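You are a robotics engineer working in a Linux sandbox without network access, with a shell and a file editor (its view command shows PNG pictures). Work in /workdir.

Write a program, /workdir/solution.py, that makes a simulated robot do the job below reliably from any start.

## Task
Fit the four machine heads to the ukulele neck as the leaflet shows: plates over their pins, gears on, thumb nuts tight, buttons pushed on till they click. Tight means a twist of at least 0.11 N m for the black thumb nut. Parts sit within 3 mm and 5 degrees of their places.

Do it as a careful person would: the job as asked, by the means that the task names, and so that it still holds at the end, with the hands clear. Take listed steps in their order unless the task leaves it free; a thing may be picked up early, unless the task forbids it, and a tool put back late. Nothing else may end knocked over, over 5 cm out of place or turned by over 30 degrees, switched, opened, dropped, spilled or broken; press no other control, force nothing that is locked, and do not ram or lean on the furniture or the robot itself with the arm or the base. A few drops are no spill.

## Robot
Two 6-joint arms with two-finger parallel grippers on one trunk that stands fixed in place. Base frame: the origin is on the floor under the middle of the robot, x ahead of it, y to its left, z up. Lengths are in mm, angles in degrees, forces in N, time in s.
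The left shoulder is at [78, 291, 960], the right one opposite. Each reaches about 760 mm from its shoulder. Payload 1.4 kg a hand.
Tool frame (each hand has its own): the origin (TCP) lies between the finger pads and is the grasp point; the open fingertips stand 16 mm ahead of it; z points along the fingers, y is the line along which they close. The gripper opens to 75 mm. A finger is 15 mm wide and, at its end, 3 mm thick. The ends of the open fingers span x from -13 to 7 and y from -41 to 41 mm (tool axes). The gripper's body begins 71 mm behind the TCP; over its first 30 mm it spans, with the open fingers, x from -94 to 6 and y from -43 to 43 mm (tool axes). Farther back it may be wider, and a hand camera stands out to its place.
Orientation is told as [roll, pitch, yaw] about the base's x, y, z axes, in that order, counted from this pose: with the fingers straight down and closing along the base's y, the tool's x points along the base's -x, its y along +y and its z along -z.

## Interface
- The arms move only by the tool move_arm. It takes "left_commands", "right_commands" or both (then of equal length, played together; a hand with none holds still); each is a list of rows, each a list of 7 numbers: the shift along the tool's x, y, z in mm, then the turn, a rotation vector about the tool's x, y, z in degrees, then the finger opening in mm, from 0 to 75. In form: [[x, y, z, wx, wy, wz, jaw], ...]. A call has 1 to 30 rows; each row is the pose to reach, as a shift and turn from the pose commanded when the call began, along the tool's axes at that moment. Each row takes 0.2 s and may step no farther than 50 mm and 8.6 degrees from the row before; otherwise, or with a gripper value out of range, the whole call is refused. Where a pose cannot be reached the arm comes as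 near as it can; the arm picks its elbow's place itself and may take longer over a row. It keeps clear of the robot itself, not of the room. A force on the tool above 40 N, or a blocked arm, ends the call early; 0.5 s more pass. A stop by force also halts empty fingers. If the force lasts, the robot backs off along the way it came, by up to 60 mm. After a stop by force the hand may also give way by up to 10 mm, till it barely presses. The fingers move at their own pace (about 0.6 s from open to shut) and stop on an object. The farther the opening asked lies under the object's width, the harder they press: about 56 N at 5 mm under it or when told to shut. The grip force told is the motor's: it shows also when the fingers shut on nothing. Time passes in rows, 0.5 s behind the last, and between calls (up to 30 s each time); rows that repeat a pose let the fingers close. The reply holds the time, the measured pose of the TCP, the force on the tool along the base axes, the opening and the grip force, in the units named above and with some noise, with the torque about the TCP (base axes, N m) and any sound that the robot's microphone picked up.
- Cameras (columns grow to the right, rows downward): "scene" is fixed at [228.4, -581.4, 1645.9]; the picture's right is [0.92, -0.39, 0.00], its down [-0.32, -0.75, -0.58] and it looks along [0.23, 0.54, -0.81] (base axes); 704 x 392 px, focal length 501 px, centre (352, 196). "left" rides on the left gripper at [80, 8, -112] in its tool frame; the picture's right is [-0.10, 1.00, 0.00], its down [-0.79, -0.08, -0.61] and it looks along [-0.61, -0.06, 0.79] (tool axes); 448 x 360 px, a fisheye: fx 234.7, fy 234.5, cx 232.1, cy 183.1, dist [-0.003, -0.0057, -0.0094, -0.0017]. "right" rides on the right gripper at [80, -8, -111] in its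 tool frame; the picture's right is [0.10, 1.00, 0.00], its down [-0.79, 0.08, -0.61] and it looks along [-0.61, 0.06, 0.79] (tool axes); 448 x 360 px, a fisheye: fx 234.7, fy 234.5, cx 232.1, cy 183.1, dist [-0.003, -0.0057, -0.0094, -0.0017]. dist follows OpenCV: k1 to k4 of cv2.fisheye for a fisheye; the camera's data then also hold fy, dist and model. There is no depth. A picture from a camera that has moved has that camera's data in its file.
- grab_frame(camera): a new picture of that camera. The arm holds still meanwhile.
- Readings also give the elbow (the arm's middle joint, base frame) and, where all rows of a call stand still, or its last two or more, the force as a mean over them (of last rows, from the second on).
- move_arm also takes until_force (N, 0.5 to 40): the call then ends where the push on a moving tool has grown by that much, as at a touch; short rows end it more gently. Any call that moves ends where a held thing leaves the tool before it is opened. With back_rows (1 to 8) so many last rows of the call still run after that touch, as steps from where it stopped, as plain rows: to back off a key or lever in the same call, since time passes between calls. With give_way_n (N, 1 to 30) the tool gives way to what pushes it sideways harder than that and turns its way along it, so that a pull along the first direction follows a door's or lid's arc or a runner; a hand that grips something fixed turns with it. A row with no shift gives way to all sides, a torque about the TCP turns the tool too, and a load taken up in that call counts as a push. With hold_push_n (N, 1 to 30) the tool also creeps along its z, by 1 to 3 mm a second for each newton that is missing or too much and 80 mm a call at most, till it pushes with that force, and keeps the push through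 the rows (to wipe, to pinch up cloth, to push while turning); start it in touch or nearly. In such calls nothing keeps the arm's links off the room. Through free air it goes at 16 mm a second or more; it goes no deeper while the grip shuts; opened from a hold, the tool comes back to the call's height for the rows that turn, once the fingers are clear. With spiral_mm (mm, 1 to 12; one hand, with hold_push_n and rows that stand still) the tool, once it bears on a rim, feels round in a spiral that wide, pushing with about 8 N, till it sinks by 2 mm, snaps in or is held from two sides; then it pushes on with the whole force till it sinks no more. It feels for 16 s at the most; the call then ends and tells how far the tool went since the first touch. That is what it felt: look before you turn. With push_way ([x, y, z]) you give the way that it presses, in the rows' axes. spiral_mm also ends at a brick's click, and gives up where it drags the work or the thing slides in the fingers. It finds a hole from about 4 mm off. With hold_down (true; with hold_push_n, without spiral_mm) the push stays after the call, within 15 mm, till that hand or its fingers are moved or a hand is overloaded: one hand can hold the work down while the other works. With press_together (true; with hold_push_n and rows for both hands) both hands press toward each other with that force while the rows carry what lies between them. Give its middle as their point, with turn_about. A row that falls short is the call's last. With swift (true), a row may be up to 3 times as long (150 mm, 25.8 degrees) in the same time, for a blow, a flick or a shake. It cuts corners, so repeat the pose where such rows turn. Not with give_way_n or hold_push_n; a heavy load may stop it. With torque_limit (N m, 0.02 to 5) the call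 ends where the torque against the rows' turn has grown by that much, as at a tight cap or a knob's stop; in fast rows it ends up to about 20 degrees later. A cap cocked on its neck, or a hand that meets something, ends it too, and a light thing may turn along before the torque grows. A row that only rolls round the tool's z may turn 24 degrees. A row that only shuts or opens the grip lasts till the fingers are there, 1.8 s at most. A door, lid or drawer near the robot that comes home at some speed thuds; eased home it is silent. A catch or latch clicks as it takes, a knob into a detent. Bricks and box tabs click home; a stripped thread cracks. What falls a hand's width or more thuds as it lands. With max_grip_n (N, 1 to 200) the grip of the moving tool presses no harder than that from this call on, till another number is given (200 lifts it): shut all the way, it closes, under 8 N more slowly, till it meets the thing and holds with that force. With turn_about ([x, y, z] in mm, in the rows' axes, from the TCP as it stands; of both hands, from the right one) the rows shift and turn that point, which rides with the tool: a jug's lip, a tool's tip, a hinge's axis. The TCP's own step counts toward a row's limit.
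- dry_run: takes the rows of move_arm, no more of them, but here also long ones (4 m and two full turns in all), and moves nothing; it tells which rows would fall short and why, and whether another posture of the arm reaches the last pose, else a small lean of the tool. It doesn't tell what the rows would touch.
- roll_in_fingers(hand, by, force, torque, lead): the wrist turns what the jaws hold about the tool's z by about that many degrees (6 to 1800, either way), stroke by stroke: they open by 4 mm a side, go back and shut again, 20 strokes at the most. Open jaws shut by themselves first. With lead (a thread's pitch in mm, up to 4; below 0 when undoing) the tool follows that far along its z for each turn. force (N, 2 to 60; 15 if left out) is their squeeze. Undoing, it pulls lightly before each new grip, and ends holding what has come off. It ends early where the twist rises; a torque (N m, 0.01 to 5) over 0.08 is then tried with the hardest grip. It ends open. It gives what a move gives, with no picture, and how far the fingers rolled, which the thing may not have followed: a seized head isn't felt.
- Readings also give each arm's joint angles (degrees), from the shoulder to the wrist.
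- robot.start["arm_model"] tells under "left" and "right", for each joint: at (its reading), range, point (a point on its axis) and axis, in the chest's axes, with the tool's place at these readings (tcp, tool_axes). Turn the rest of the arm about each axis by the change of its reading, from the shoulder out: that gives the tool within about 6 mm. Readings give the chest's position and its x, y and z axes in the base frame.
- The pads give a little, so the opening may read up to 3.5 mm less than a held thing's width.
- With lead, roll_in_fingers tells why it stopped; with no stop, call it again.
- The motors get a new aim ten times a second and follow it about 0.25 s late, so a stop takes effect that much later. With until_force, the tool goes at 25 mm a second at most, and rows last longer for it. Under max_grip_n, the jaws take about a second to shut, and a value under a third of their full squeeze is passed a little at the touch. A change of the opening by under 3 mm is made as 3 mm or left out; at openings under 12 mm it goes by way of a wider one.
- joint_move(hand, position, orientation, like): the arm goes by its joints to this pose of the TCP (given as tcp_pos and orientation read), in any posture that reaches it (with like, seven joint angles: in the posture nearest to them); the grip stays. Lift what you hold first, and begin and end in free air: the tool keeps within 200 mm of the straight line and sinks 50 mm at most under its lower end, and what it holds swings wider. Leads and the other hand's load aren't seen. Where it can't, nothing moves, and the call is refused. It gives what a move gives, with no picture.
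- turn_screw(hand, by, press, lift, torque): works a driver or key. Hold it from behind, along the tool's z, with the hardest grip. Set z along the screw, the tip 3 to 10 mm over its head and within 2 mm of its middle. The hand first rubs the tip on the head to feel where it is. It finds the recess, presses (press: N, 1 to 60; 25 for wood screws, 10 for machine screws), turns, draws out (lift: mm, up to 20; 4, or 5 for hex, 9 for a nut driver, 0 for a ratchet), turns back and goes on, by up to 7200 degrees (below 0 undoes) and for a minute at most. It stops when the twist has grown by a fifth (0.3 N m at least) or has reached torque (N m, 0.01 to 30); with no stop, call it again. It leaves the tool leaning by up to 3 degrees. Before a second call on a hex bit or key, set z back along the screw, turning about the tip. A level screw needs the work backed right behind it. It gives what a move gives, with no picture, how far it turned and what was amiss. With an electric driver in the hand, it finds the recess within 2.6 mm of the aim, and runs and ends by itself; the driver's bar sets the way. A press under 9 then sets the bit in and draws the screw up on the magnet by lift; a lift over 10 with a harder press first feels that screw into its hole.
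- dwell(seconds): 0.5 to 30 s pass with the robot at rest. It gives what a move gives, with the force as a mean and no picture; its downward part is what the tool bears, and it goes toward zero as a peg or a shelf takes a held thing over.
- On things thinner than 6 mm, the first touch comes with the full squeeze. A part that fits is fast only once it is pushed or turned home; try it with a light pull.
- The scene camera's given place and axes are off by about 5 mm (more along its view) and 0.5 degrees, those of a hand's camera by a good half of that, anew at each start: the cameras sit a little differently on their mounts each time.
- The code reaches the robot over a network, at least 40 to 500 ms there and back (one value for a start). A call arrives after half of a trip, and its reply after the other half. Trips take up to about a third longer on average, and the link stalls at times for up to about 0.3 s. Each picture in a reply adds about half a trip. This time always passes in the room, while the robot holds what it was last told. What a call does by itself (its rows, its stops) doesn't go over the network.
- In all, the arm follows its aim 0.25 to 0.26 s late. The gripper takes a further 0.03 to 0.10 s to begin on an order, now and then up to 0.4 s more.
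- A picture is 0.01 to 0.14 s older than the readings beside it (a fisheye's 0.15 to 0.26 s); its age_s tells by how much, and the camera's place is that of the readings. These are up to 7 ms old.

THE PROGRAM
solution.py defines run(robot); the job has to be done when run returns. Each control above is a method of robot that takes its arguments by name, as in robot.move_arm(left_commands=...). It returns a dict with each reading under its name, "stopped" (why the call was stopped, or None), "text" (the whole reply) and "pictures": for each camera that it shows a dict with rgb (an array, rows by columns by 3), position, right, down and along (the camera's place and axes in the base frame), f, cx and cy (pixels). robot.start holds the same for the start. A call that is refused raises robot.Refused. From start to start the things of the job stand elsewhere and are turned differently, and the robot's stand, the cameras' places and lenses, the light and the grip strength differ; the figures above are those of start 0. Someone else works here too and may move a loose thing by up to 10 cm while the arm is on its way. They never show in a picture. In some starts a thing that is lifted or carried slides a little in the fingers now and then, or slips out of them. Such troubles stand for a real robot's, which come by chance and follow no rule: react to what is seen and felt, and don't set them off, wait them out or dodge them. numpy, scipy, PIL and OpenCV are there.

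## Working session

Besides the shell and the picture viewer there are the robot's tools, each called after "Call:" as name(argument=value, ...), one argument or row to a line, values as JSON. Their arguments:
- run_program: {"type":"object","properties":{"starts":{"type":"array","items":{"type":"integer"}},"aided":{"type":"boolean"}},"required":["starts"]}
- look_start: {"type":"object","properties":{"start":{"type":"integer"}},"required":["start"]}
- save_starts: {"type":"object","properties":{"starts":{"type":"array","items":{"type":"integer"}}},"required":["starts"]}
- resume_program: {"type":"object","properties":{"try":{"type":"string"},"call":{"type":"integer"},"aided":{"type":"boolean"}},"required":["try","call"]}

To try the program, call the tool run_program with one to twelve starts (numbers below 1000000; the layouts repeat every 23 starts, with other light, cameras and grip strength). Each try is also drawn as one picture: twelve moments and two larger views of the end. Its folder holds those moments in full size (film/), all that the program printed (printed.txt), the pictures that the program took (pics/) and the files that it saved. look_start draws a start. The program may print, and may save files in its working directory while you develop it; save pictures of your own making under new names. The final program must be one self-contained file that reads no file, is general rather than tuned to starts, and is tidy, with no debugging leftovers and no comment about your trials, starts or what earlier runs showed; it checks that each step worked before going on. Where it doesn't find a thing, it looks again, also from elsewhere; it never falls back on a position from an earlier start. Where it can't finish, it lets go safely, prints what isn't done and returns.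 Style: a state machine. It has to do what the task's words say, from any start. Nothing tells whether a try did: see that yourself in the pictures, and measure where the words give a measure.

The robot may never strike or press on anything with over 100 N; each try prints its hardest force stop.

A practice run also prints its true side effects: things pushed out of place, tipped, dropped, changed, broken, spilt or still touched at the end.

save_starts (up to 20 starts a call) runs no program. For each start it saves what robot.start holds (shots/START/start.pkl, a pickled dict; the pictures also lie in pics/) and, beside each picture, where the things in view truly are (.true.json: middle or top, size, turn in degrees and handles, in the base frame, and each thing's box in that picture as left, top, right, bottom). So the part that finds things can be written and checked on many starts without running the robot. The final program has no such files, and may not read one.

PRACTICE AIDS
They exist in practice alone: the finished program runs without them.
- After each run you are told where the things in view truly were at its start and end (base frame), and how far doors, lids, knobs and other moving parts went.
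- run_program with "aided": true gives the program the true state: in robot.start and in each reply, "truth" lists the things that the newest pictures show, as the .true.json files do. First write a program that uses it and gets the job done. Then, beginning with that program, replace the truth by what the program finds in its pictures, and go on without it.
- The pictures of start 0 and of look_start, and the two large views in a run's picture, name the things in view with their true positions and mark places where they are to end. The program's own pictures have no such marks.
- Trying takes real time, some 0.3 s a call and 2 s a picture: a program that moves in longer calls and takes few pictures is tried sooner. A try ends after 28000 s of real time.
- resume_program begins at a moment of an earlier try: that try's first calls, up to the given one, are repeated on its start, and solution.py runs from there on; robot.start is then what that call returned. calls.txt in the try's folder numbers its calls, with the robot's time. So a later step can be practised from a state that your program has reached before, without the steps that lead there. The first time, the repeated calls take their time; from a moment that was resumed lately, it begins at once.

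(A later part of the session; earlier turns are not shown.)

```bash
cd /workdir && cat dev/src/82_slide.py dev/src/85_skills.py dev/src/86_stock.py dev/src/87_nut.py dev/src/88_button.py
```

```text
# --------------------------------------------------------------- sliding parts out of corners

@dataclass
class Slide:
    """An arm's pose with a fingertip on a part's top, that point of the tool, and the way to go."""
    arm: Arm
    hand: np.ndarray
    toe: np.ndarray
    shift: np.ndarray
    cost: float


def pokes(arm, place):
    """The shut hand in all manner of attitudes with its lowest corner at a place, and those corners."""
    options = grid(np.arange(-50, 71, 5), span(45, 11), span(110, 22))
    hands = spin(2, bearing(place - arm.linkage.foot)) @ spin(1, 180 - options[:, 0]) @ spin(0, options[:, 1]) @ spin(2, options[:, 2])
    toes = SHUT_TOES[carry(hands, SHUT_TOES)[..., 2].argmin(1)]
    return frame(place) @ hands @ frame(-toes), toes


def free_shifts(shop, part):
    """Shifts along the bench by which a part meets nothing and ends on bare wood."""
    angles, lengths = np.radians(HEADINGS), np.arange(10, 201, 10)
    shifts = np.c_[np.cos(angles), np.sin(angles), 0 * angles][:, None] * lengths[:, None]
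    rim = carry(part.pose, part.shape.corners)[::1 + len(part.shape.corners) // 40]
    points = np.concatenate([np.zeros((len(angles), 1, 3)), shifts], 1)[:, :, None] + rim
    local = carry(inverse(shop.neck.pose), points)
    room = np.minimum(shop.distances(points), box_distance(local[..., :2], (-30, -400), (30, 90)))
    for other in shop.parts:
        if other is not part and other.parent is shop.bench and other.trust > 0.4:
            local = carry(inverse(other.pose), points)[..., :2]
            room = np.minimum(room, box_distance(local, other.shape.corners.min(0)[:2], other.shape.corners.max(0)[:2]))
    room = room.min(-1)
    free = np.cumprod(room[:, 1:] > np.minimum(room[:, :1] - 1, 5), axis=1) > 0
    free &= shop.heights.at(shop.heights.spread(shop.heights.bare), part.middle + shifts) > part.shape.radius
    return shifts[free & np.isin(lengths, (30, 50, 70, 100, 130, 160, 200))]


def plan_slide(shop, part):
    """The best way to slide a part, with a fingertip on its top, to where a hand can take it."""
    kind, shifts = KINDS[part.kind], free_shifts(shop, part)
    turns = HEADINGS[::2] if kind.is_round else np.array([0.0, 180.0])
    after = np.linalg.norm(shifts, axis=1) / 25 + np.max(
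        [grasp_costs(shop, part.kind, frame(shifts * share) @ part.pose, turns, part).min((0, 2, 3)) for share in (0.8, 1)], axis=0)
    best = Slide(None, None, None, None, np.inf)
    for arm in shop.arms:
        hands, toes = pokes(arm, carry(part.pose, kind.top))
        first = awkwardness(shop, arm, [hands, raised(hands, 20)], 0, part, True) + (180 - lean_of(hands)) / 15
        kept = np.argsort(first)[:min(np.isfinite(first).sum(), 60)]
        for number in np.argsort(after)[:30]:
            if len(kept) and first.min() + after[number] < best.cost:
                ways = [frame(shifts[number] * share) @ hands[kept] for share in np.linspace(0, 1, 6)]
                cost = awkwardness(shop, arm, ways + [raised(ways[-1], 20)], 0, part, True) + first[kept] + after[number]
                if cost.min() < best.cost:
                    best = Slide(arm, hands[kept[cost.argmin()]], toes[kept[cost.argmin()]], shifts[number], cost.min())
    return best


def slide(shop, part, plan):
    arm = plan.arm
    hand = frame(carry(part.pose, KINDS[part.kind].top) - carry(plan.hand, plan.toe)) @ plan.hand
    arm.glide(raised(hand, 4))
    arm.glide(hand, plan.toe, 3.5 * DOWN)
    note("poke", carry(inverse(part.pose) @ arm.pose, plan.toe), arm.force)  # dev
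    shares = np.linspace(0, 1, int(np.linalg.norm(plan.shift) / 5) + 1)
    q = arm.model.joints_for(frame(np.outer(shares, plan.shift)) @ hand)
    arm.play([row + arm.strain(row, plan.toe, 4 * DOWN + 1.2 * unit(plan.shift)) for row in q])
    moved = (carry(arm.pose, plan.toe) - carry(hand, plan.toe)) * (1, 1, 0)
    note("slid", moved, plan.shift, arm.force)  # dev
    lay(shop, part, frame(moved) @ part.pose, 2)
    arm.move([arm.model.q])
    arm.lift(25)


# ------------------------------------------------------------------------------------- skills

DOWN = np.array([0.0, 0.0, -1.0])
ON_BENCH = np.array([3, 3, 0, 0, 0, 8.0])
IN_HAND = np.array([2.5, 1, 2.5, 3, 8, 5.0])
ON_SEAT = np.array([0.4, 0.4, 0.3, 0.5, 0.5, 1.5])
OFF_SEAT = np.array([2, 2, 5, 5, 5, 5.0])


class Missing(Trouble):
    """A part is not where it was last seen."""


def slack_of(part, slack):
    """A round part's turn about its own axis doesn't show."""
    return slack * (1, 1, 1, 1, 1, not KINDS[part.kind].is_round)


def lay(shop, part, pose, doubt):
    """From now on the part lies flat on the bench near this pose."""
    local = inverse(shop.bench.pose) @ pose
    part.put(shop.bench, flat(*local[:2, 3], 0, yaw_of(local)), slack_of(part, ON_BENCH * doubt))


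def hand_for(arm, pose):
    """The hand's pose that gives its part this pose."""
    return pose @ inverse(arm.held.seen_from(arm.model))


def touch_down(shop, arm, pose, level):
    """Lower the fingers' ends on to something at a level over the bench, and learn the hand's height."""
    toe = TOES[carry(pose, TOES)[:, 2].argmin()]
    for _ in range(3):
        arm.glide(pose, toe, 2.5 * DOWN)
        if arm.model.pose_at(arm.aimed_joints)[2, 3] < arm.pose[2, 3] - 1.5 or arm.force[2] > 1.5:
            break
        pose = raised(pose, -3)
    above = carry(arm.pose, toe)[2] - shop.bench.pose[2, 3] - level
    if above > 4.5:
        raise Trouble("the fingers came down on top of something")
    shop.note_touch(arm.model, toe, shop.bench, level)


def pick(shop, part, grasp):
    arm, kind = grasp.arm, KINDS[part.kind]
    arm.move([arm.model.joints_for(raised(grasp.pose(part.kind, part.pose), 15 - kind.pinch[2]))], kind.opening, settle=True)
    if not shop.measure(shop.look(arm), part, slack=slack_of(part, ON_BENCH)):
        raise Missing(f"the {kind.name} has gone")
    if part.parent is shop.bench:
        level = kind.pinch[2] * (part.kind == "plate")
        touch_down(shop, arm, raised(grasp.pose(part.kind, part.pose), level - kind.pinch[2]), level)
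    arm.glide(grasp.pose(part.kind, part.pose))
    note("pick off", twist_of(inverse(grasp.pose(part.kind, part.pose)) @ arm.pose))  # dev
    arm.set_jaw(kind.width + 4, kind.width - 1, 0, 0, 0)
    note("gap", arm.gap, arm.reply[arm.side + "_finger_force"])  # dev
    if not -4 < arm.gap - kind.width < 2.5:
        raise Missing(f"the fingers did not close on the {kind.name}")
    take_over(arm, part, grasp.turn)
    arm.move([arm.model.joints_for(raised(arm.pose, HOVER))], step=12)


def take_over(arm, part, turn):
    """The part is in the fingers: they have centred it and turned it square."""
    kind, hand = KINDS[part.kind], arm.pose
    pinch = carry(part.pose, kind.pinch)
    pinch -= hand[:3, 1] * ((pinch - hand[:3, 3]) @ hand[:3, 1])
    heading = np.degrees(np.arctan2(-hand[0, 1], hand[1, 1]))
    pose = flat(*pinch, heading - (0 if kind.is_round else turn)) @ frame(-np.array(kind.pinch))
    part.put(arm.model, inverse(hand) @ pose, slack_of(part, np.array([0.7, 0.4, 0.4, 0.8, 0.8, 1.5])))
    arm.held = part


def check_hold(shop, arm):
    """Look at the held part, and at the neck if it shows. Returns the view, if the part is made out."""
    part = arm.held
    if not holds(arm):
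        raise Missing(f"the {KINDS[part.kind].name} has slipped out")
    view = shop.look(arm)
    return view if shop.measure(view, part, 0.4, 10, slack_of(part, IN_HAND)) else None


def holds(arm):
    return arm.held is not None and arm.gap > KINDS[arm.held.kind].width - 5


def let_go(shop, arm, parent, opening):
    part, arm.held = arm.held, None
    if part is not None:
        part.hand_over(parent)
    q = arm.model.q
    arm.play([q] * 5, [arm.jaw, arm.jaw, opening, opening, opening])
    arm.glide(raised(arm.pose, 18), step=6)


def set_down(shop, arm, goal):
    """Lay the held part on the bench."""
    part = arm.held
    shop.travel(arm, hand_for(arm, raised(goal, 25)))
    check_hold(shop, arm)
    arm.glide(hand_for(arm, goal), carry(part.seen_from(arm.model), KINDS[part.kind].pinch), 3 * DOWN, step=4)
    note("set down at", part.seen_from(shop.bench)[2, 3], arm.force)  # dev
    let_go(shop, arm, shop.bench, KINDS[part.kind].opening)
    lay(shop, part, part.pose, 0.5)


def offset(shop, part, home):
    """The part's twist from its home, which is told in the neck's frame."""
    return twist_of(inverse(home) @ part.seen_from(shop.neck))


def line_up(shop, arm, goal):
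    """Bring the held part to a pose in the neck's frame, looking and correcting."""
    seen = False
    for attempt in range(4):
        view = check_hold(shop, arm)
        seen |= view is not None
        off = offset(shop, arm.held, goal)
        note("line up", seen, off, arm.held.doubt(shop.neck))  # dev
        if view and view.anchored and attempt and np.linalg.norm(off[:3]) < 1.8:
            return
        hand = hand_for(arm, shop.neck.pose @ goal)
        if np.linalg.norm(off[3:]) > 15 or arm.linkage.spare(arm.model.joints_for(hand)) < 1:
            raise Trouble("the part has shifted too far in the fingers")
        arm.glide(hand)
    if not seen:
        raise Trouble("the part can't be made out in the fingers")


def sink(shop, arm, home, height, margin, force):
    """Lower the held part along its post to a height over its home, feeling round where it catches."""
    part = arm.held
    for attempt in range(6):
        point = part.seen_from(arm.model)[:3, 3]
        if attempt:
            check_hold(shop, arm)
            caught = max(height, offset(shop, part, home)[2] - 1)
            arm.seek(hand_for(arm, shop.neck.pose @ raised(home, caught)), point, 2 * DOWN, 1.6 + 0.4 * attempt, 2 * attempt)
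        arm.glide(hand_for(arm, shop.neck.pose @ raised(home, height)), point, force * DOWN)
        note("lower", attempt, height, force, offset(shop, part, home), arm.force)  # dev
        if offset(shop, part, home)[2] < height + margin:
            return
    raise Trouble(f"the {KINDS[part.kind].name} does not go down its post")


def find_on_seat(shop, arm, part, pose):
    """Look for a part that was let go near a pose in the neck's frame, also from higher up."""
    for rise in (0, 25, 30):
        if rise:
            shop.travel(arm, raised(arm.pose, rise), 50)
        part.put(shop.neck, pose, slack_of(part, ON_SEAT))
        if shop.measure(shop.look(arm), part, slack=slack_of(part, OFF_SEAT)):
            return True
    return False


# ------------------------------------------------------------------------------- keeping stock

def take_stock(shop, views, kinds, centre, reach):
    """Add the parts that the views show and that aren't known yet. Returns how many are likely ones."""
    added = 0
    for find in detect(shop, views, kinds, centre, reach):
        if all(np.linalg.norm(find.middle - part.middle) > 20 for part in shop.parts):
            part = Thing(shop.belief, find.kind, SHAPES[find.kind], shop.bench, np.eye(4), np.zeros(6))
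            lay(shop, part, find.pose, 1)
            part.trust = find.support
            shop.parts.append(part)
            added += part.trust > 0.5
    shop.heights.leave_out([part for part in shop.parts if part.parent is shop.bench and part.trust > 0.4])
    return added


def look_round(shop, kind, centre, reach):
    """Take new views of the bench round a place until they show a part of the kind that isn't known yet."""
    cells = bench_cells(shop)
    cells = cells[np.linalg.norm(cells[:, :2] - centre[:2], axis=1) < reach]
    wanted, views = np.full(len(cells), 3.0), []
    for arm in sorted(shop.arms, key=lambda arm: np.linalg.norm(arm.linkage.foot - centre)):
        shop.park(shop.other(arm))
        views += cover(shop, arm, cells, wanted, 2 + reach // 150, shop.random.uniform(130, 190))
        if take_stock(shop, views, [kind], centre, reach):
            return True
    return False


def confirm(shop, view, part):
    """Make sure from close by that a part lies where it is thought to, and how it is turned."""
    if not shop.measure(view, part, slack=slack_of(part, ON_BENCH)):
        return False
    find = identify(shop, [view], part.kind, part.middle, part)
    note("confirm", part.kind, find.support, find.snugness, wrap(yaw_of(find.pose) - yaw_of(part.pose)))  # dev
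    if not KINDS[part.kind].is_round and abs(wrap(yaw_of(find.pose) - yaw_of(part.pose))) > 15 and find.support > 0.7:
        lay(shop, part, find.pose, 0.5)
    return True


def resting_place(shop, arm):
    """A level pose on a bare spot of the bench to which the hand can bring what it holds."""
    part = arm.held
    spots = free_spots(shop, part)
    options = grid(np.arange(len(spots)), HEADINGS)
    poses = spot_poses(shop, part, spots, options)
    hands = hand_for(arm, poses)
    cost = awkwardness(shop, arm, [hands, raised(hands, HOVER)], KINDS[part.kind].opening, part)
    if not np.isfinite(cost.min(initial=np.inf)):
        raise Trouble("there is no place to lay the part down")
    return poses[(cost + np.linalg.norm(twist_of(inverse(arm.pose) @ hands), axis=1) / 100).argmin()]


# ---------------------------------------------------------------------------- turning the nuts

class NutTurner:
    """Turns a thumb nut with the fingers, stroke by stroke, sweeping just over the worm."""

    HEIGHT, STEP, OPENING = 14.0, 8, 29
    LIGHT_GRIP = 15  # slips on the nut before it can harm the thread
    SEATED_TWIST, TIGHT_TWIST = 0.1, 0.22  # as read, with the wrist's friction in them

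    def __init__(self, shop, nut, home):
        self.shop, self.nut, self.home = shop, nut, home
        self.arm, self.tilt, self.arc = self.longest_arc()
        note("ARC", self.arm.side, self.tilt, self.arc[[0, -1]])  # dev

    def hands(self, headings, tilt, rise=0):
        return grip_pose(carry(self.shop.neck.pose, (*self.home[:2, 3], self.HEIGHT + rise)), headings, tilt)

    def longest_arc(self):
        """The arm, the tilt and the headings, clockwise, with which the nut can be turned farthest at a time."""
        headings = np.arange(200, -201, -self.STEP)
        hands = self.hands(headings, TILTS[:, None])
        arcs = []
        for arm in self.shop.arms:
            good = awkwardness(self.shop, arm, [hands, raised(hands, 25)], self.OPENING, self.nut) < 7
            for tilt, row in zip(TILTS, good):
                for first, last in np.flatnonzero(np.diff(np.r_[0, row, 0])).reshape(-1, 2):
                    trim = max(last - first - 21, 0) // 2
                    arc = headings[first + trim:last - trim]
                    arcs.append((len(arc) * self.STEP - 1.5 * abs(tilt - 5), arm, tilt, arc))
        if not arcs:
            raise Trouble("no hand can turn the nut")
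        return max(arcs, key=lambda arc: arc[0])[1:]

    def postures(self, headings, rise=0, press=0):
        q = self.arm.model.joints_for(self.hands(headings, self.tilt, rise))
        return q + np.array([self.arm.strain(row, TIP, press * DOWN) for row in q])

    def arrive(self):
        """See the nut from both ends of the arc, which also teaches the arm's errors along it."""
        self.shop.park(self.shop.other(self.arm))
        for heading in self.arc[[-1, 0]]:
            self.shop.travel(self.arm, self.hands(heading, self.tilt, 26), self.OPENING)
            self.height()

    def height(self):
        """How high over its home the nut is seen; None if it doesn't show."""
        self.shop.belief.loosen(self.nut, [0, 0, 1.5, 0, 0, 0])
        seen = self.shop.measure(self.shop.look(self.arm), self.nut, 0.4)
        note("HEIGHT", seen, offset(self.shop, self.nut, self.home))  # dev
        return offset(self.shop, self.nut, self.home)[2] if seen else None

    def stroke(self, centre):
        """Turn through the arc with a light grip and come back open. Returns the twist at its end."""
        arm = self.arm
        if centre:
            arm.glide(self.hands(self.arc[0], self.tilt))
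        q = self.postures(self.arc, press=2)
        arm.play([q[0]] * 5 + list(q[1:]), 0, max_grip_n=self.LIGHT_GRIP)
        twist, gap = arm.torque[2], arm.gap
        note("STROKE", "gap", gap, arm.reply[arm.side + "_finger_force"], arm.force, arm.torque, arm.model.lag[5], arm.reply.get("heard"))  # dev
        q = self.postures(self.arc, rise=1)
        arm.play([q[-1]] * 3 + list(q[-1:0:-2]) + [q[0]], self.OPENING, max_grip_n=200, swift=True)
        if abs(gap - KINDS["nut"].width) > 4:
            raise Missing("the thumb nut is not between the fingers")
        return twist

    def run_down(self):
        """Turn until the nut bears on the gear."""
        for count in range(36):
            twist = self.stroke(centre=count < 4)
            if twist > self.SEATED_TWIST or count % 5 == 4:
                height = self.height()
                if height is not None and height < 1 and (twist > self.SEATED_TWIST or height < -0.3):
                    return
        raise Trouble("the thumb nut does not run down")

    def tighten(self):
        """Turn with the full grip by a few degrees at a time until the twist is felt twice running."""
        arm, felt = self.arm, 0
        arm.glide(self.hands(self.arc[1], self.tilt))
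        arm.set_jaw(20, 0, 0, 0)
        for q in self.postures(np.arange(self.arc[1], self.arc[-1], -3), press=1):
            arm.play([q])
            felt = felt + 1 if arm.torque[2] > self.TIGHT_TWIST else 0
            note("TIGHTEN", arm.torque, arm.model.lag[5], arm.reply.get("heard"))  # dev
            if felt == 2:
                break
        let_go(self.shop, arm, None, self.OPENING)
        return felt == 2


# ------------------------------------------------------------------------ pushing the buttons on

class ButtonPusher:
    """Finds the shaft with the held button's socket and pushes the button home."""

    MOUTH = -9.3  # how far from its home the button meets the shaft's end
    PUSHES = (13, 18, 24)

    def __init__(self, shop, arm, plate):
        self.shop, self.arm, self.plate, self.button = shop, arm, plate, arm.held

    @property
    def home(self):
        return button_home(self.shop, self.plate)

    @property
    def off(self):
        return offset(self.shop, self.button, self.home)

    @property
    def socket(self):
        return carry(self.button.seen_from(self.arm.model), (13.5, 0, 4.5))

    def along(self, force):
        return force * (self.shop.neck.pose @ self.home)[:3, 0]

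    def hand(self, depth):
        return hand_for(self.arm, self.shop.neck.pose @ self.home @ flat(depth, 0))

    def go(self, depth, force=0):
        self.arm.glide(self.hand(depth), self.socket, self.along(force))
        note("BUTTON", depth, force, self.off, self.arm.force)  # dev
        return self.off

    def sight(self):
        view = check_hold(self.shop, self.arm)
        if view:
            self.shop.measure(view, self.plate, 0.5, shape=SHAFT)
        note("SHAFT", twist_of(self.plate.seen_from(self.shop.neck)), self.off)  # dev

    def enter(self):
        """Press lightly on the shaft's end and feel round until the socket takes it."""
        for attempt in range(12):
            if attempt % 3:
                self.arm.seek(self.hand(self.MOUTH + 1), self.socket, self.along(1.8), 1.8 + 0.15 * attempt, 2 * attempt)
                note("SEEK", self.off)  # dev
            else:
                if attempt:
                    self.go(self.MOUTH - 5)
                self.sight()
            off = self.go(self.MOUTH + 3, 1.5)
            if off[0] > self.MOUTH + 2.8:
                if np.abs(off[1:3]).max() < 4:
                    return
                self.go(self.MOUTH - 5)
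        raise Trouble("the button's socket does not find the shaft")

    def push(self):
        """Push in ever harder pulses until it clicks; without a click, try it with a light pull."""
        arm = self.arm
        self.go(-2, 2)
        for force in self.PUSHES:
            q = arm.model.joints_for(self.hand(self.off[0]))
            strain = arm.strain(q, self.socket, self.along(force))
            rising = np.linspace(0, 1, int(np.abs(strain).max() / 5) + 3)
            rows = list(q + np.outer(np.r_[rising, 1, 1, 1, rising[:0:-1], 2 / force], strain))
            arm.send(arm.between(rows[:1]) + rows[1:])
            note("PUSH", force, self.off, arm.reply.get("heard"), arm.reply["stopped"])  # dev
            if any(sound in str(arm.reply.get("heard")) for sound in ("snap", "click")):
                return
        depth = self.off[0]
        if self.go(depth - 3, -2.5)[0] < depth - 3:
            raise Trouble("the button has not clicked")


def button_home(shop, plate):
    seat = plate.seen_from(shop.neck)
    return flat(*seat[:2, 3], 0, yaw_of(seat)) @ frame(KINDS["button"].home)
```

```bash
cd /workdir && cat dev/src/90_machine.py dev/hook.py dev/build.py dev/ed.py
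```

```text
# --------------------------------------------------------------------------- the state machine

@dataclass
class Step:
    """One part to fit on one seat. Its part is the one that sits there so far."""
    kind: str
    seat: int
    part: Thing = None
    done: bool = False
    setbacks: int = 0


class Job:
    """Each state is a method that does one thing, checks it and returns the next state."""

    PATIENCE = 8

    def __init__(self, robot):
        self.shop = Shop(robot)
        self.steps = {(kind, seat): Step(kind, seat) for kind in KINDS for seat in range(len(SEATS))}
        self.step = self.part = self.plan = self.goal = self.arm = None
        self.mishaps = 0

    def run(self):
        state = self.survey
        while state is not None:
            note("STATE", state.__name__)  # dev
            try:
                state = state()
            except Trouble as trouble:
                print(f"{state.__name__}: {trouble}")
                note("TROUBLE", trouble)  # dev
                state = self.after_trouble(state)

    def after_trouble(self, state):
        self.mishaps = self.mishaps + 1 if state in (self.survey, self.recover, self.finish) else 0
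        if self.mishaps >= 3 or state == self.finish:
            return self.report if state == self.finish else self.finish
        if state == self.survey:
            return self.survey
        self.step.setbacks += 1
        return self.recover

    @property
    def home(self):
        """Where the present step's part belongs, in the neck's frame."""
        if self.step.kind == "button":
            return button_home(self.shop, self.steps["plate", self.step.seat].part)
        return SEATS[self.step.seat] @ frame(KINDS[self.step.kind].home)

    def is_due(self, step):
        below = list(KINDS)[:list(KINDS).index(step.kind)]
        return not step.done and step.setbacks < self.PATIENCE and all(self.steps[kind, step.seat].done for kind in below)

    # ---- finding

    def survey(self):
        shop = self.shop
        survey(shop)
        take_stock(shop, shop.survey, KINDS, shop.neck.pose[:3, 3], 480)
        note("SURVEYED", *[(part.kind, round(float(part.trust), 2), *part.middle[:2].round().tolist()) for part in shop.parts])  # dev
        return self.choose

    def choose(self):
        shop = self.shop
        step = self.step = next((step for step in self.steps.values() if self.is_due(step)), None)
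        if step is None:
            return self.finish
        self.part, self.goal = step.part, self.home
        if step.part is not None:
            return self.check
        lacking = sum(other.kind == step.kind and other.part is None for other in self.steps.values())
        loose = [part for part in shop.parts if part.kind == step.kind and part.parent is shop.bench and part.trust > 0.4]
        if not loose:
            return self.search
        likeliest = sorted(loose, key=lambda part: -part.trust)[:lacking]
        self.part = min(likeliest, key=lambda part: min(plan_move(shop, part, shop.neck.pose @ self.home, False).cost, 40) - 10 * part.trust)
        return self.approach

    def search(self):
        """No part of the kind is known any more: look over the whole bench again."""
        self.step.setbacks += 1
        if not look_round(self.shop, self.step.kind, self.shop.neck.pose[:3, 3], 480):
            self.step.setbacks += 2
            print(f"search: no {KINDS[self.step.kind].name} is to be seen")
        return self.choose

    def approach(self):
        """Hover over the part and make sure of its kind and its pose."""
        shop, part = self.shop, self.part
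        plan = self.plan = plan_move(shop, part, shop.neck.pose @ self.home, whim=self.step.setbacks)
        note("PLAN", part.kind, self.step.seat, part.middle, plan.grasp.arm.side, plan.grasp.turn, plan.grasp.tilt, plan.direct, plan.cost, plan.goal[:3, 3], yaw_of(plan.goal))  # dev
        if not np.isfinite(plan.cost):
            raise Trouble(f"no hand can take the {KINDS[part.kind].name}")
        arm, before = plan.grasp.arm, part.pose
        self.arm = arm
        shop.park(shop.other(arm))
        shop.travel(arm, raised(plan.grasp.pose(part.kind, part.pose), HOVER), KINDS[part.kind].opening)
        if part.parent is shop.bench and not confirm(shop, shop.look(arm), part):
            return self.find_again
        change = twist_of(inverse(before) @ part.pose)
        if np.linalg.norm(change[:3]) > 15 or abs(change[5]) > 12:
            self.step.setbacks += 0.25
            return self.approach if self.is_due(self.step) else self.choose
        return self.pick

    def find_again(self):
        """The part is not where it was: look round that place."""
        place = self.part.middle
        self.step.setbacks += 0.5
        self.step.part = None
        if self.part.trust:
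            self.shop.parts.remove(self.part)
        look_round(self.shop, self.step.kind, place, 130)
        return self.choose

    # ---- moving parts

    def pick(self):
        self.step.part = None
        pick(self.shop, self.part, self.plan.grasp)
        goal = self.plan.goal @ spin(2, self.plan.grasp.turn * KINDS[self.part.kind].is_round)
        if not self.plan.direct:
            self.goal = goal
            return self.restage
        self.goal = self.home @ spin(2, yaw_of(inverse(self.shop.neck.pose @ self.home) @ goal) * KINDS[self.part.kind].is_round)
        return self.bring

    def restage(self):
        """Lay the part down where it can be taken in a better way."""
        set_down(self.shop, self.arm, self.goal)
        self.step.setbacks += 0.5
        return self.approach

    def bring(self):
        shop, arm = self.shop, self.arm
        entry = self.goal @ frame(KINDS[self.part.kind].entry)
        shop.travel(arm, hand_for(arm, shop.neck.pose @ raised(entry, 12)))
        line_up(shop, arm, entry)
        return self.push_on if self.part.kind == "button" else self.put_on

    # ---- fitting

    def put_on(self):
        for stage in KINDS[self.part.kind].stages:
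            sink(self.shop, self.arm, self.goal, *stage)
        return self.release

    def push_on(self):
        pusher = ButtonPusher(self.shop, self.arm, self.steps["plate", self.step.seat].part)
        pusher.enter()
        pusher.push()
        self.goal = pusher.home
        return self.release

    def release(self):
        self.step.part = self.part
        let_go(self.shop, self.arm, self.shop.neck, KINDS[self.part.kind].opening - 3)
        return self.check

    def check(self):
        """See whether the part sits in its place; if it sits amiss, take it again."""
        shop, part, kind = self.shop, self.part, KINDS[self.part.kind]
        if not find_on_seat(shop, self.arm, part, raised(self.goal, kind.rest)):
            return self.find_again
        off = offset(shop, part, self.goal)
        note("AFTER", part.kind, off)  # dev
        if np.linalg.norm(off[:2]) > 2.5 or off[2] > kind.rest + 2 or np.linalg.norm(slack_of(part, off)[3:]) > 4.5:
            print(f"check: the {kind.name} sits amiss")
            self.step.setbacks += 1
            return self.approach
        if part.kind == "nut":
            return self.tighten
        self.step.done = True
        return self.choose

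    def tighten(self):
        shop, plate = self.shop, self.steps["plate", self.step.seat].part
        turner = NutTurner(shop, self.part, self.goal)
        self.arm = turner.arm
        turner.arrive()
        turner.run_down()
        if not any(turner.tighten() for _ in range(3)):
            raise Trouble("the thumb nut does not get tight")
        self.step.done = True
        plate.put(shop.neck, SEATS[self.step.seat], [0.4, 0.4, 0, 0, 0, 2])
        shop.measure(shop.look(self.arm), plate, 0.35)
        note("PLATE", offset(shop, plate, SEATS[self.step.seat]))  # dev
        return self.choose

    # ---- troubles and the end

    def recover(self):
        """Free the hand, and lay down or find again what it held."""
        shop, arm = self.shop, self.arm
        if arm is None:
            return self.choose
        if holds(arm):
            return self.put_back
        lost = arm.held is not None
        let_go(shop, arm, shop.bench, max(arm.gap, KINDS[self.step.kind].opening))
        return self.find_again if lost else self.choose

    def put_back(self):
        shop, arm, part = self.shop, self.arm, self.part
        entry = self.goal @ frame(KINDS[part.kind].entry)
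        if self.plan.direct and np.linalg.norm(offset(shop, part, self.goal)[:3]) < 25:
            arm.glide(hand_for(arm, shop.neck.pose @ entry))
        arm.glide(raised(arm.pose, 15), step=6)
        set_down(shop, arm, resting_place(shop, arm))
        return self.choose

    def finish(self):
        for arm in self.shop.arms:
            if holds(arm):
                set_down(self.shop, arm, resting_place(self.shop, arm))
            self.shop.park(arm)
        return self.report

    def report(self):
        undone = [f"{KINDS[step.kind].name} {step.seat + 1}" for step in self.steps.values() if not step.done]
        print("Not done: " + ", ".join(undone) if undone else "All four machine heads are fitted.")


def run(robot):
    Job(robot).run()
import pickle as _pickle, traceback as _tb, time as _time
_LOG=[];_NOTES=open('notes.txt','w')
def note(*a):
    print(f'[{len(_LOG)} t={_LOG[-1][2].get("t",0) if _LOG and _LOG[-1][2] else 0:.0f}]',*[np.round(x,2) if isinstance(x,(np.ndarray,float)) else x for x in a],file=_NOTES,flush=True)
def trace(tag,*a):
    if tag=='sight':
        name,tr,g,off,cov,sur,good=a
        if g.count>=8: note('  see',name,'ok' if good else 'NO',f'sup {g.support:.2f} n {g.count} sur {sur:.1f}',off)
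    else: note(tag,*a)
class _Rec:
    def __init__(s,r): s._r=r;s.start=r.start;s.Refused=r.Refused
    def __getattr__(s,name):
        def call(**k):
            try: out=getattr(s._r,name)(**k)
            except s._r.Refused as e:
                _LOG.append((name,k,{'refused':str(e)}));raise
            rec={a:b for a,b in out.items() if a!='pictures'}
            if out.get('pictures'): rec['pictures']={c:{a:b for a,b in p.items() if a!='rgb'} for c,p in out['pictures'].items()}
            if 't' not in rec and _LOG: rec['t']=_LOG[-1][2].get('t',0)
            _LOG.append((name,k,rec));return out
        return call
_run=run
def run(robot):
    np.set_printoptions(suppress=True,precision=2,linewidth=200)
    t0=_time.process_time()
    try: _run(_Rec(robot))
    finally:
        _pickle.dump((robot.start,_LOG),open('log.pkl','wb'))
        print(f'cpu {_time.process_time()-t0:.0f}')
import sys,glob,re
def source(extra=(),dev=True,upto='99'):
    s=''.join(open(f).read() for f in sorted(glob.glob('/workdir/dev/src/*.py')) if f.split('/')[-1][:2]<=upto)
    if not dev: return ''.join(l for l in s.splitlines(True) if not l.rstrip().endswith('# dev'))
    return s+''.join('\n\n'+open(f).read() for f in extra)
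if __name__=='__main__':
    a=sys.argv[1:]
    open('/workdir/solution.py','w').write(source(dev=False) if a==['final'] else source(a+['/workdir/dev/hook.py']))
def sub(p,*pairs):
    import glob
    p=glob.glob('/workdir/dev/src/'+p+'*')[0];s=open(p).read()
    for a,b in zip(pairs[::2],pairs[1::2]):
        assert s.count(a)==1,(p,a,s.count(a));s=s.replace(a,b)
    open(p,'w').write(s)
def cut(p,a,b,new):
    import glob
    p=glob.glob('/workdir/dev/src/'+p+'*')[0];s=open(p).read()
    assert s.count(a)==1,(p,a,s.count(a));i=s.index(a);j=s.index(b,i+1) if b else len(s)
    open(p,'w').write(s[:i]+new+s[j:])
```

View /workdir/start0/pics/000_scene.png

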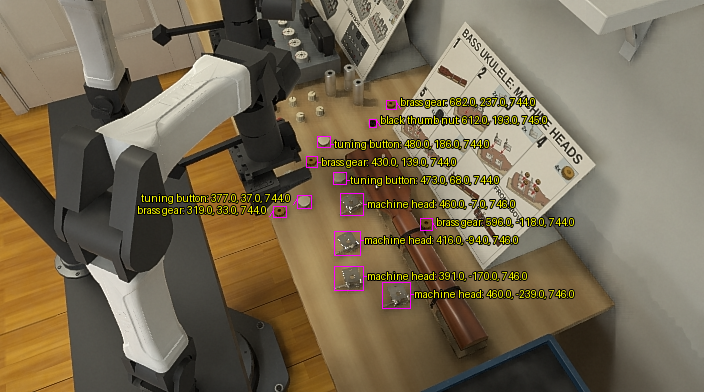

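```bash
cd /workdir && ls runs | tail -22 | tr '\n' ' '; for s in 0 16; do echo "== $s"; awk '/SURVEYED/{f=1;next} f' runs/021_start$s/notes.txt | grep -E "PLAN|lower|TROUBLE|AFTER|BUTTON|SEEK|PUSH" | cut -c1-150 | head -70; done
```

```text
023_start11 023_start12 023_start13 023_start15 023_start17 023_start18 023_start2 023_start4 023_start6 023_start8 023_start9 024_start19 024_start20 024_start21 024_start22 025_start10 025_start3 025_start7 026_start14 026_start20 026_start21 026_start3 == 0
[52 t=167] PLAN plate 1 [ 458.15 -233.51  741.44] right 0.0 20.0 True 6.59 [517.23 -17.19 785.1 ] 0.99
[68 t=241] lower 0 13 0 [-0.44 -0.06 11.95 -0.08  0.06  0.1 ] [1.5 0.6 0.4]
[69 t=246] lower 0 0 4 [-0.79 -0.63  1.4  -0.27  0.06  0.11] [-0.4 -0.1  3.7]
[73 t=260] lower 1 0 4 [-1.08 -0.02  1.38 -0.22  0.33  0.04] [0.1 0.6 4.9]
[77 t=274] lower 2 0 4 [-1.13 -0.21  1.39 -0.08  0.22  0.06] [-0.5  0.1  4.9]
[81 t=288] lower 3 0 4 [-0.64 -0.4   1.34 -0.23  0.13  0.06] [-0.6  0.   3.6]
[85 t=302] lower 4 0 4 [-0.49 -0.07  1.22 -0.24  0.26  0.06] [ 0.5 -0.3  3.8]
[88 t=307] AFTER plate [ 0.17 -0.08  0.04  0.02  1.01 -0.41]
[88 t=307] PLAN plate 2 [454.41  -1.02 742.63] right 0.0 40.0 False 21.96 [347.13 -19.22 736.48] 60.0
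[101 t=349] PLAN plate 2 [344.65 -29.37 744.15] left 180.0 20.0 True 7.31 [561.02  50.99 787.72] -178.99
[117 t=398] lower 0 13 0 [ 1.3  -0.38  8.7  -0.22 -0.35 -0.02] [-0.2  0.5 -1.3]
[118 t=403] lower 0 0 4 [ 1.69 -0.72 -0.84 -0.42 -0.33 -0.02] [-0.2 -0.7  3.6]
[121 t=408] AFTER plate [-0.3  -0.31  0.25  0.38 -0.69  0.71]
[121 t=408] PLAN gear 1 [311.91  36.69 742.76] right 45.0 20.0 True 6.44 [517.72 -15.92 790.42] -13.97
[135 t=451] lower 0 11 0 [ 0.32 -0.39 11.01 -0.06 -0.13  0.08] [ 0.2 -0.3 -0.6]
[136 t=455] lower 0 5 3 [-0.43  0.03  5.89 -0.25  0.11  0.21] [-0.4 -1.   2.9]
[139 t=461] AFTER gear [ 0.03  0.26  0.01 -0.05 -0.04 -0.  ]
[139 t=461] PLAN gear 2 [421.74 145.55 742.99] left 0.0 25.0 True 7.25 [562.45  53.04 790.67] -28.92
[153 t=503] lower 0 11 0 [-0.12 -0.27 11.19 -0.04  0.22  0.03] [-1.4  0.7  0.4]
[154 t=507] lower 0 5 3 [ 0.06 -0.16  8.14 -0.04 -0.09 -0.07] [-0.8  0.9  2.9]
[158 t=521] lower 1 5 3 [-0.6   0.74  4.9   0.21  0.05 -0.09] [-0.3  0.4  1.9]
[161 t=526] AFTER gear [ 0.08 -0.32  0.03  0.2   0.05  0.  ]
[161 t=526] PLAN nut 1 [600.14 202.51 742.96] left 0.0 25.0 True 7.1 [517.87 -16.2  797.66] -58.94
[174 t=565] lower 0 6 3 [ 0.65 -0.24  5.48 -0.01  0.01 -0.  ] [ 0.  -0.8  2.8]
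[177 t=571] AFTER nut [ 0.41 -0.22  6.37  0.04  0.16 -0.  ]
[246 t=790] PLAN nut 2 [564.01 142.3  743.69] left 270.0 30.0 True 8.45 [562.39  52.78 798.47] 31.04
[265 t=845] lower 0 6 3 [ 0.72  0.16  5.11 -0.01 -0.02 -0.08] [ 0.5 -1.   3.3]
[268 t=850] AFTER nut [ 0.02  0.12  6.08  0.07  0.15 -0.  ]
[282 t=906] TROUBLE the thumb nut is not between the fingers
[285 t=911] AFTER nut [-0.    0.06  6.06  0.12 -0.07  0.  ]
[308 t=1004] TROUBLE the thumb nut is not between the fingers
[311 t=1010] AFTER nut [ 0.23  0.34  5.49  0.02 -0.   -0.  ]
[334 t=1102] TROUBLE the thumb nut is not between the fingers
[337 t=1107] AFTER nut [-0.63 -0.23  3.02  1.55 -1.48  0.  ]
[374 t=1251] TROUBLE the left arm ended early: stopped in row 9 (left hand): the held thing left the tool; the commanded pose is now the measured one
[377 t=1257] AFTER nut [-0.79 -0.04 -0.88  0.54  3.06  0.  ]
[388 t=1296] TROUBLE the left arm ended early: stopped in row 9 (left hand): the held thing left the tool; the commanded pose is now the measured one
[391 t=1302] AFTER nut [-1.08 -0.11 -0.76 -0.5   1.55 -0.  ]
[409 t=1365] TROUBLE the left arm ended early: stopped in row 9 (left hand): the held thing left the tool; the commanded pose is now the measured one
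[412 t=1371] AFTER nut [-0.86  0.05 -0.67 -0.08  2.76 -0.  ]
[499 t=1556] PLAN button 1 [469.75 193.98 742.63] left 0.0 15.0 True 5.75 [474.13 -32.22 789.92] -0.1
[513 t=1595] BUTTON -6.3 1.5 [-11.49   1.6   -2.01   0.31   1.24  -0.14] [-2.3  1.5 -0.7]
[514 t=1602] SEEK [-11.71   1.8   -1.48   0.34   0.73  -0.06]
[515 t=1607] BUTTON -6.3 1.5 [-11.44   2.32  -2.28   0.51   1.25  -0.17] [-2.6  0.7  0.3]
[516 t=1614] SEEK [-11.21   1.93  -1.86   0.33   0.73  -0.06]
[517 t=1619] BUTTON -6.3 1.5 [-11.47   2.06  -2.     0.52   1.26  -0.16] [-1.9 -0.2  0. ]
[518 t=1623] BUTTON -14.3 0 [-14.23   0.71   0.55   0.05   0.08   0.05] [-0.6  0.5 -0.4]
[520 t=1628] BUTTON -6.3 1.5 [-11.53   0.83  -1.55   0.38   1.24  -0.25] [-0.7 -0.4  0.2]
[521 t=1635] SEEK [-11.53   0.94  -1.19   0.19   0.82  -0.04]
[522 t=1640] BUTTON -6.3 1.5 [-11.44   1.32  -1.74   0.37   1.13  -0.15] [-2.1  0.2  0.3]
[523 t=1646] SEEK [-11.5    1.47  -1.75   0.5    0.95  -0.03]
[524 t=1651] BUTTON -6.3 1.5 [-11.47   1.81  -2.19   0.57   1.13  -0.19] [-3.1 -0.4 -0.6]
[525 t=1656] BUTTON -14.3 0 [-14.42   0.6   -0.33   0.09   0.15   0.13] [-0.4  0.4 -0.1]
[527 t=1661] BUTTON -6.3 1.5 [-4.95 -0.13  1.8  -0.19 -0.16  0.18] [-1.8  0.3  0.6]
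[528 t=1665] BUTTON -2 2 [-4.22  0.09  1.83  0.2   0.33  0.02] [-2.2 -0.3  0.6]
[529 t=1668] PUSH 13 [-4.22 -0.02  1.66 -0.09  0.12  0.02] None None
[530 t=1673] PUSH 18 [-3.93 -0.19  1.74 -0.2   0.01 -0.02] None None
[531 t=1678] PUSH 24 [-3.47  0.08  1.45 -0.1   0.01  0.02] None None
[532 t=1683] BUTTON -6.47 -2.5 [-6.5  -4.54  1.74 -0.85 -0.06 -0.36] [ 3.  -0.3  0.3]
[532 t=1683] TROUBLE the button has not clicked
[537 t=1701] TROUBLE the left arm ended early: stopped in row 24 (left hand): the arm was blocked; the commanded pose is now the measured one
[542 t=1716] TROUBLE the left arm ended early: stopped in row 10 (left hand): the held thing left the tool; the commanded pose is now the measured one
[548 t=1733] PLAN button 1 [364.6  120.65 742.94] left 0.0 15.0 True 6.01 [474.06 -32.23 790.24] -0.08
[567 t=1782] BUTTON -6.3 1.5 [-3.44 -4.11 11.58 -1.02 -0.94 -0.33] [-1.5  1.7  1.9]
[568 t=1786] BUTTON -14.3 0 [-5.05 -6.22 11.57 -1.5  -2.26  0.1 ] [-0.9  0.   2.5]
[570 t=1795] SEEK [-0.38 -4.7  12.07 -1.32 -2.13 -0.13]
[571 t=1800] BUTTON -6.3 1.5 [ 0.78 -5.   12.14 -1.22 -1.79 -0.06] [-0.7 -0.5  4.1]
[572 t=1804] BUTTON -14.3 0 [-3.29 -7.24 12.06 -1.74 -2.7   0.27] [ 0.2 -0.5  3.1]
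[574 t=1812] SEEK [ 0.91 -4.63 11.89 -1.29 -2.2  -0.02]
[575 t=1817] BUTTON -6.3 1.5 [ 1.35 -4.83 11.98 -1.43 -1.9  -0.13] [-1.4 -0.5  2.6]
== 16
[56 t=169] PLAN plate 1 [ 268.27 -256.79  740.65] right 0.0 -5.0 True 7.81 [424.74 -74.9  784.29] -0.33
[70 t=237] lower 0 13 0 [ 1.33  1.13 19.27  0.4  -0.32  0.02] [0.9 0.4 2.2]
[73 t=247] lower 1 13 0 [ 1.36  0.21 18.92  0.3  -0.2  -0.19] [-0.7 -0.4  0.9]
[76 t=258] lower 2 13 0 [-0.54 -0.22 12.49 -0.23  0.16  0.02] [-1.3 -0.1 -0.7]
[77 t=262] lower 0 0 4 [ 0.54  1.16 10.66  0.41 -0.04 -0.22] [-0.9 -0.9  7.1]
[81 t=275] lower 1 0 4 [ 0.7   1.24 10.17  0.6  -0.24 -0.11] [ 0.1 -0.6  6.8]
[85 t=288] lower 2 0 4 [ 0.87  1.39 10.14  0.52 -0.23 -0.15] [ 0.3 -0.9  6.1]
[89 t=300] lower 3 0 4 [ 0.99  1.1   9.47  0.43 -0.22 -0.14] [ 0.1 -0.8  7.4]
[93 t=313] lower 4 0 4 [ 1.5   1.36  9.53  0.4  -0.37 -0.  ] [1.3 0.4 8.3]
[97 t=326] lower 5 0 4 [ 1.59  1.43  9.37  0.49 -0.24 -0.15] [0.6 0.3 6.3]
[97 t=326] TROUBLE the machine head plate does not go down its post
[104 t=351] PLAN plate 1 [ 316.1  -225.94  745.42] right 0.0 5.0 True 5.22 [424.53 -74.51 789.04] -0.18
[119 t=388] lower 0 13 0 [ 0.5  -0.61 12.98 -0.22 -0.05 -0.19] [ 0.  -0.6 -0.9]
[120 t=393] lower 0 0 4 [ 0.98 -0.36 -0.48 -0.09 -0.3  -0.08] [-0.4  0.2  4. ]
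[123 t=398] AFTER plate [ 0.02 -0.   -0.09 -0.08  0.22 -0.38]
[123 t=398] PLAN plate 2 [364.43 -50.77 745.11] left 180.0 -10.0 False 19.87 [451.26 116.91 738.96] -135.0
[139 t=454] PLAN plate 2 [459.65 126.05 743.88] left 180.0 10.0 True 5.18 [470.8   -7.01 787.46] 179.64
[157 t=496] lower 0 13 0 [ 0.13  0.18 10.81  0.06 -0.03  0.1 ] [-0.4 -0.5 -1.3]
[158 t=501] lower 0 0 4 [-0.58 -1.08  0.9  -0.17  0.11  0.15] [-1.   0.   6.1]
[161 t=506] AFTER plate [-0.5  -0.1   0.21  0.11 -0.77  0.07]
[161 t=506] PLAN gear 1 [ 251.23 -148.88  741.74] right 75.0 10.0 True 4.6 [423.69 -74.48 789.45] -75.27
[180 t=559] lower 0 11 0 [ 0.26 -0.54 11.24 -0.19  0.1  -0.14] [-0.9  0.1  0.2]
[181 t=564] lower 0 5 3 [ 1.38  0.06  8.39  0.05 -0.16 -0.  ] [-1.3 -0.4  3.6]
[184 t=575] lower 1 5 3 [ 1.23  0.59  8.71  0.09 -0.18  0.08] [ 0.6 -0.1  5.4]
[187 t=587] lower 2 5 3 [ 0.49  1.02  8.19  0.06 -0.1   0.11] [-0.3  0.3  4.6]
[190 t=598] lower 3 5 3 [ 0.72  0.64  8.41  0.09 -0.15 -0.01] [ 0.7 -1.5  5.1]
[193 t=610] lower 4 5 3 [ 0.63  0.34  8.38  0.16 -0.11  0.03] [-0.6  0.1  4.7]
[196 t=621] lower 5 5 3 [-0.35  0.4   2.13  0.22  0.13 -0.18] [0.4 0.3 1. ]
[199 t=627] AFTER gear [ 0.11  0.68  1.94 -4.34 -2.45  0.  ]
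[199 t=627] PLAN gear 1 [423.8  -73.42 794.49] right 30.0 10.0 True 4.62 [423.86 -74.41 788.56] -30.25
[204 t=642] TROUBLE the fingers did not close on the brass gear
[206 t=647] PLAN gear 1 [316.78 179.86 740.9 ] left 315.0 15.0 True 5.65 [423.8  -74.41 788.62] -0.26
[217 t=678] TROUBLE the part has shifted too far in the fingers
[223 t=699] PLAN gear 1 [345.55 -51.75 741.33] right 135.0 10.0 True 4.98 [423.88 -74.48 789.03] -135.29
[236 t=738] TROUBLE the part has shifted too far in the fingers
[243 t=763] PLAN gear 1 [345.36 -49.69 741.58] right 135.0 10.0 True 5.82 [423.19 -74.41 789.32] -135.36
[258 t=804] lower 0 11 0 [ 0.06 -0.69 10.73 -0.03 -0.07 -0.12] [-1.8  0.   0.4]
[259 t=808] lower 0 5 3 [ 0.7   0.61  8.87  0.11 -0.23  0.11] [-0.9 -0.4  3.9]
[263 t=820] lower 1 5 3 [-0.72 -0.2   9.15  0.1   0.2   0.13] [-1.7 -1.4  4.2]
[267 t=833] lower 2 5 3 [-0.72  0.42 10.55  0.03  0.11  0.13] [0.6 0.7 6.8]
[271 t=846] lower 3 5 3 [ 1.96  1.25 12.04  0.22 -0.52  0.18] [0.5 0.5 6.5]
[275 t=858] lower 4 5 3 [ 3.43  2.43 11.97  0.43 -0.77 -0.03] [-0.4  0.1  6.3]
[279 t=871] lower 5 5 3 [ 2.87  1.62  8.04  0.34 -0.43 -0.04] [-0.4  0.4  4.8]
[279 t=871] TROUBLE the brass gear does not go down its post
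[286 t=895] PLAN gear 1 [343.98 -51.96 741.84] right 120.0 10.0 True 5.02 [423.07 -74.47 789.67] -120.37
[300 t=932] TROUBLE the part has shifted too far in the fingers
[307 t=956] PLAN gear 1 [345.46 -49.75 741.86] right 135.0 5.0 True 5.48 [423.07 -74.29 789.72] -105.37
[322 t=997] lower 0 11 0 [-0.62 -0.24 10.57 -0.12  0.28  0.16] [-0.5 -0.7 -1.5]
[323 t=1001] lower 0 5 3 [ 0.29  0.75 10.14  0.28 -0.19  0.05] [-0.3 -0.5  5.8]
[327 t=1014] lower 1 5 3 [-1.65  0.27 10.96  0.21  0.11 -0.13] [-1.  -0.8  6.2]
[331 t=1026] lower 2 5 3 [-1.86  0.52 11.1   0.02  0.22  0.1 ] [-0.9 -0.6  7.9]
[335 t=1039] lower 3 5 3 [-2.25  0.62 11.12  0.12  0.37  0.1 ] [-0.1 -0.7  6.3]
[339 t=1051] lower 4 5 3 [-2.3   0.41 11.25 -0.02  0.39 -0.04] [-1.2 -0.7  5.5]
[343 t=1064] lower 5 5 3 [-2.37  0.66 11.43  0.07  0.49  0.14] [-0.8 -0.7  6.2]
[343 t=1064] TROUBLE the brass gear does not go down its post
[350 t=1088] PLAN gear 1 [345.26 -50.61 742.04] right 15.0 10.0 True 5.08 [422.94 -74.24 789.91] -15.39
[363 t=1124] lower 0 11 0 [ 0.07 -0.77 11.1  -0.12 -0.13  0.08] [-1.6 -1.1 -0.2]
[364 t=1128] lower 0 5 3 [ 0.48  0.27  8.21  0.01 -0.18  0.2 ] [-0.3 -0.2  4.7]
[368 t=1141] lower 1 5 3 [ 2.4   1.49 12.39  0.41 -0.6   0.18] [-0.7 -0.3  7.1]
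[372 t=1154] lower 2 5 3 [ 2.27  1.45 12.1   0.34 -0.68  0.1 ] [-1.8  0.3  8. ]
[376 t=1166] lower 3 5 3 [ 3.08  1.02 13.46  0.15 -1.03  0.06] [-1.6 -0.5  8.2]
[380 t=1179] lower 4 5 3 [ 3.91  0.33 12.83  0.23 -1.04 -0.09] [-1.4 -0.9  6.9]
[384 t=1192] lower 5 5 3 [ 4.82  0.62 12.61  0.3  -1.12 -0.23] [-0.4 -0.5  7.3]
[384 t=1192] TROUBLE the brass gear does not go down its post
[391 t=1216] PLAN gear 2 [344.43 -51.   742.44] right 135.0 10.0 True 4.97 [469.16  -6.54 790.31] -75.4
[402 t=1247] TROUBLE the part has shifted too far in the fingers
[408 t=1267] PLAN gear 2 [343.42 -51.3  742.64] right 30.0 10.0 True 4.99 [469.21  -6.68 790.54] 29.61
[418 t=1293] TROUBLE the part has shifted too far in the fingers
[424 t=1313] PLAN gear 2 [345.25 -51.31 742.81] right 45.0 10.0 True 5.73 [469.12  -6.58 790.73] 14.62
[430 t=1333] PLAN gear 2 [343.44 -49.6  742.92] right 120.0 10.0 True 5.02 [469.12  -6.54 790.84] -60.37
```

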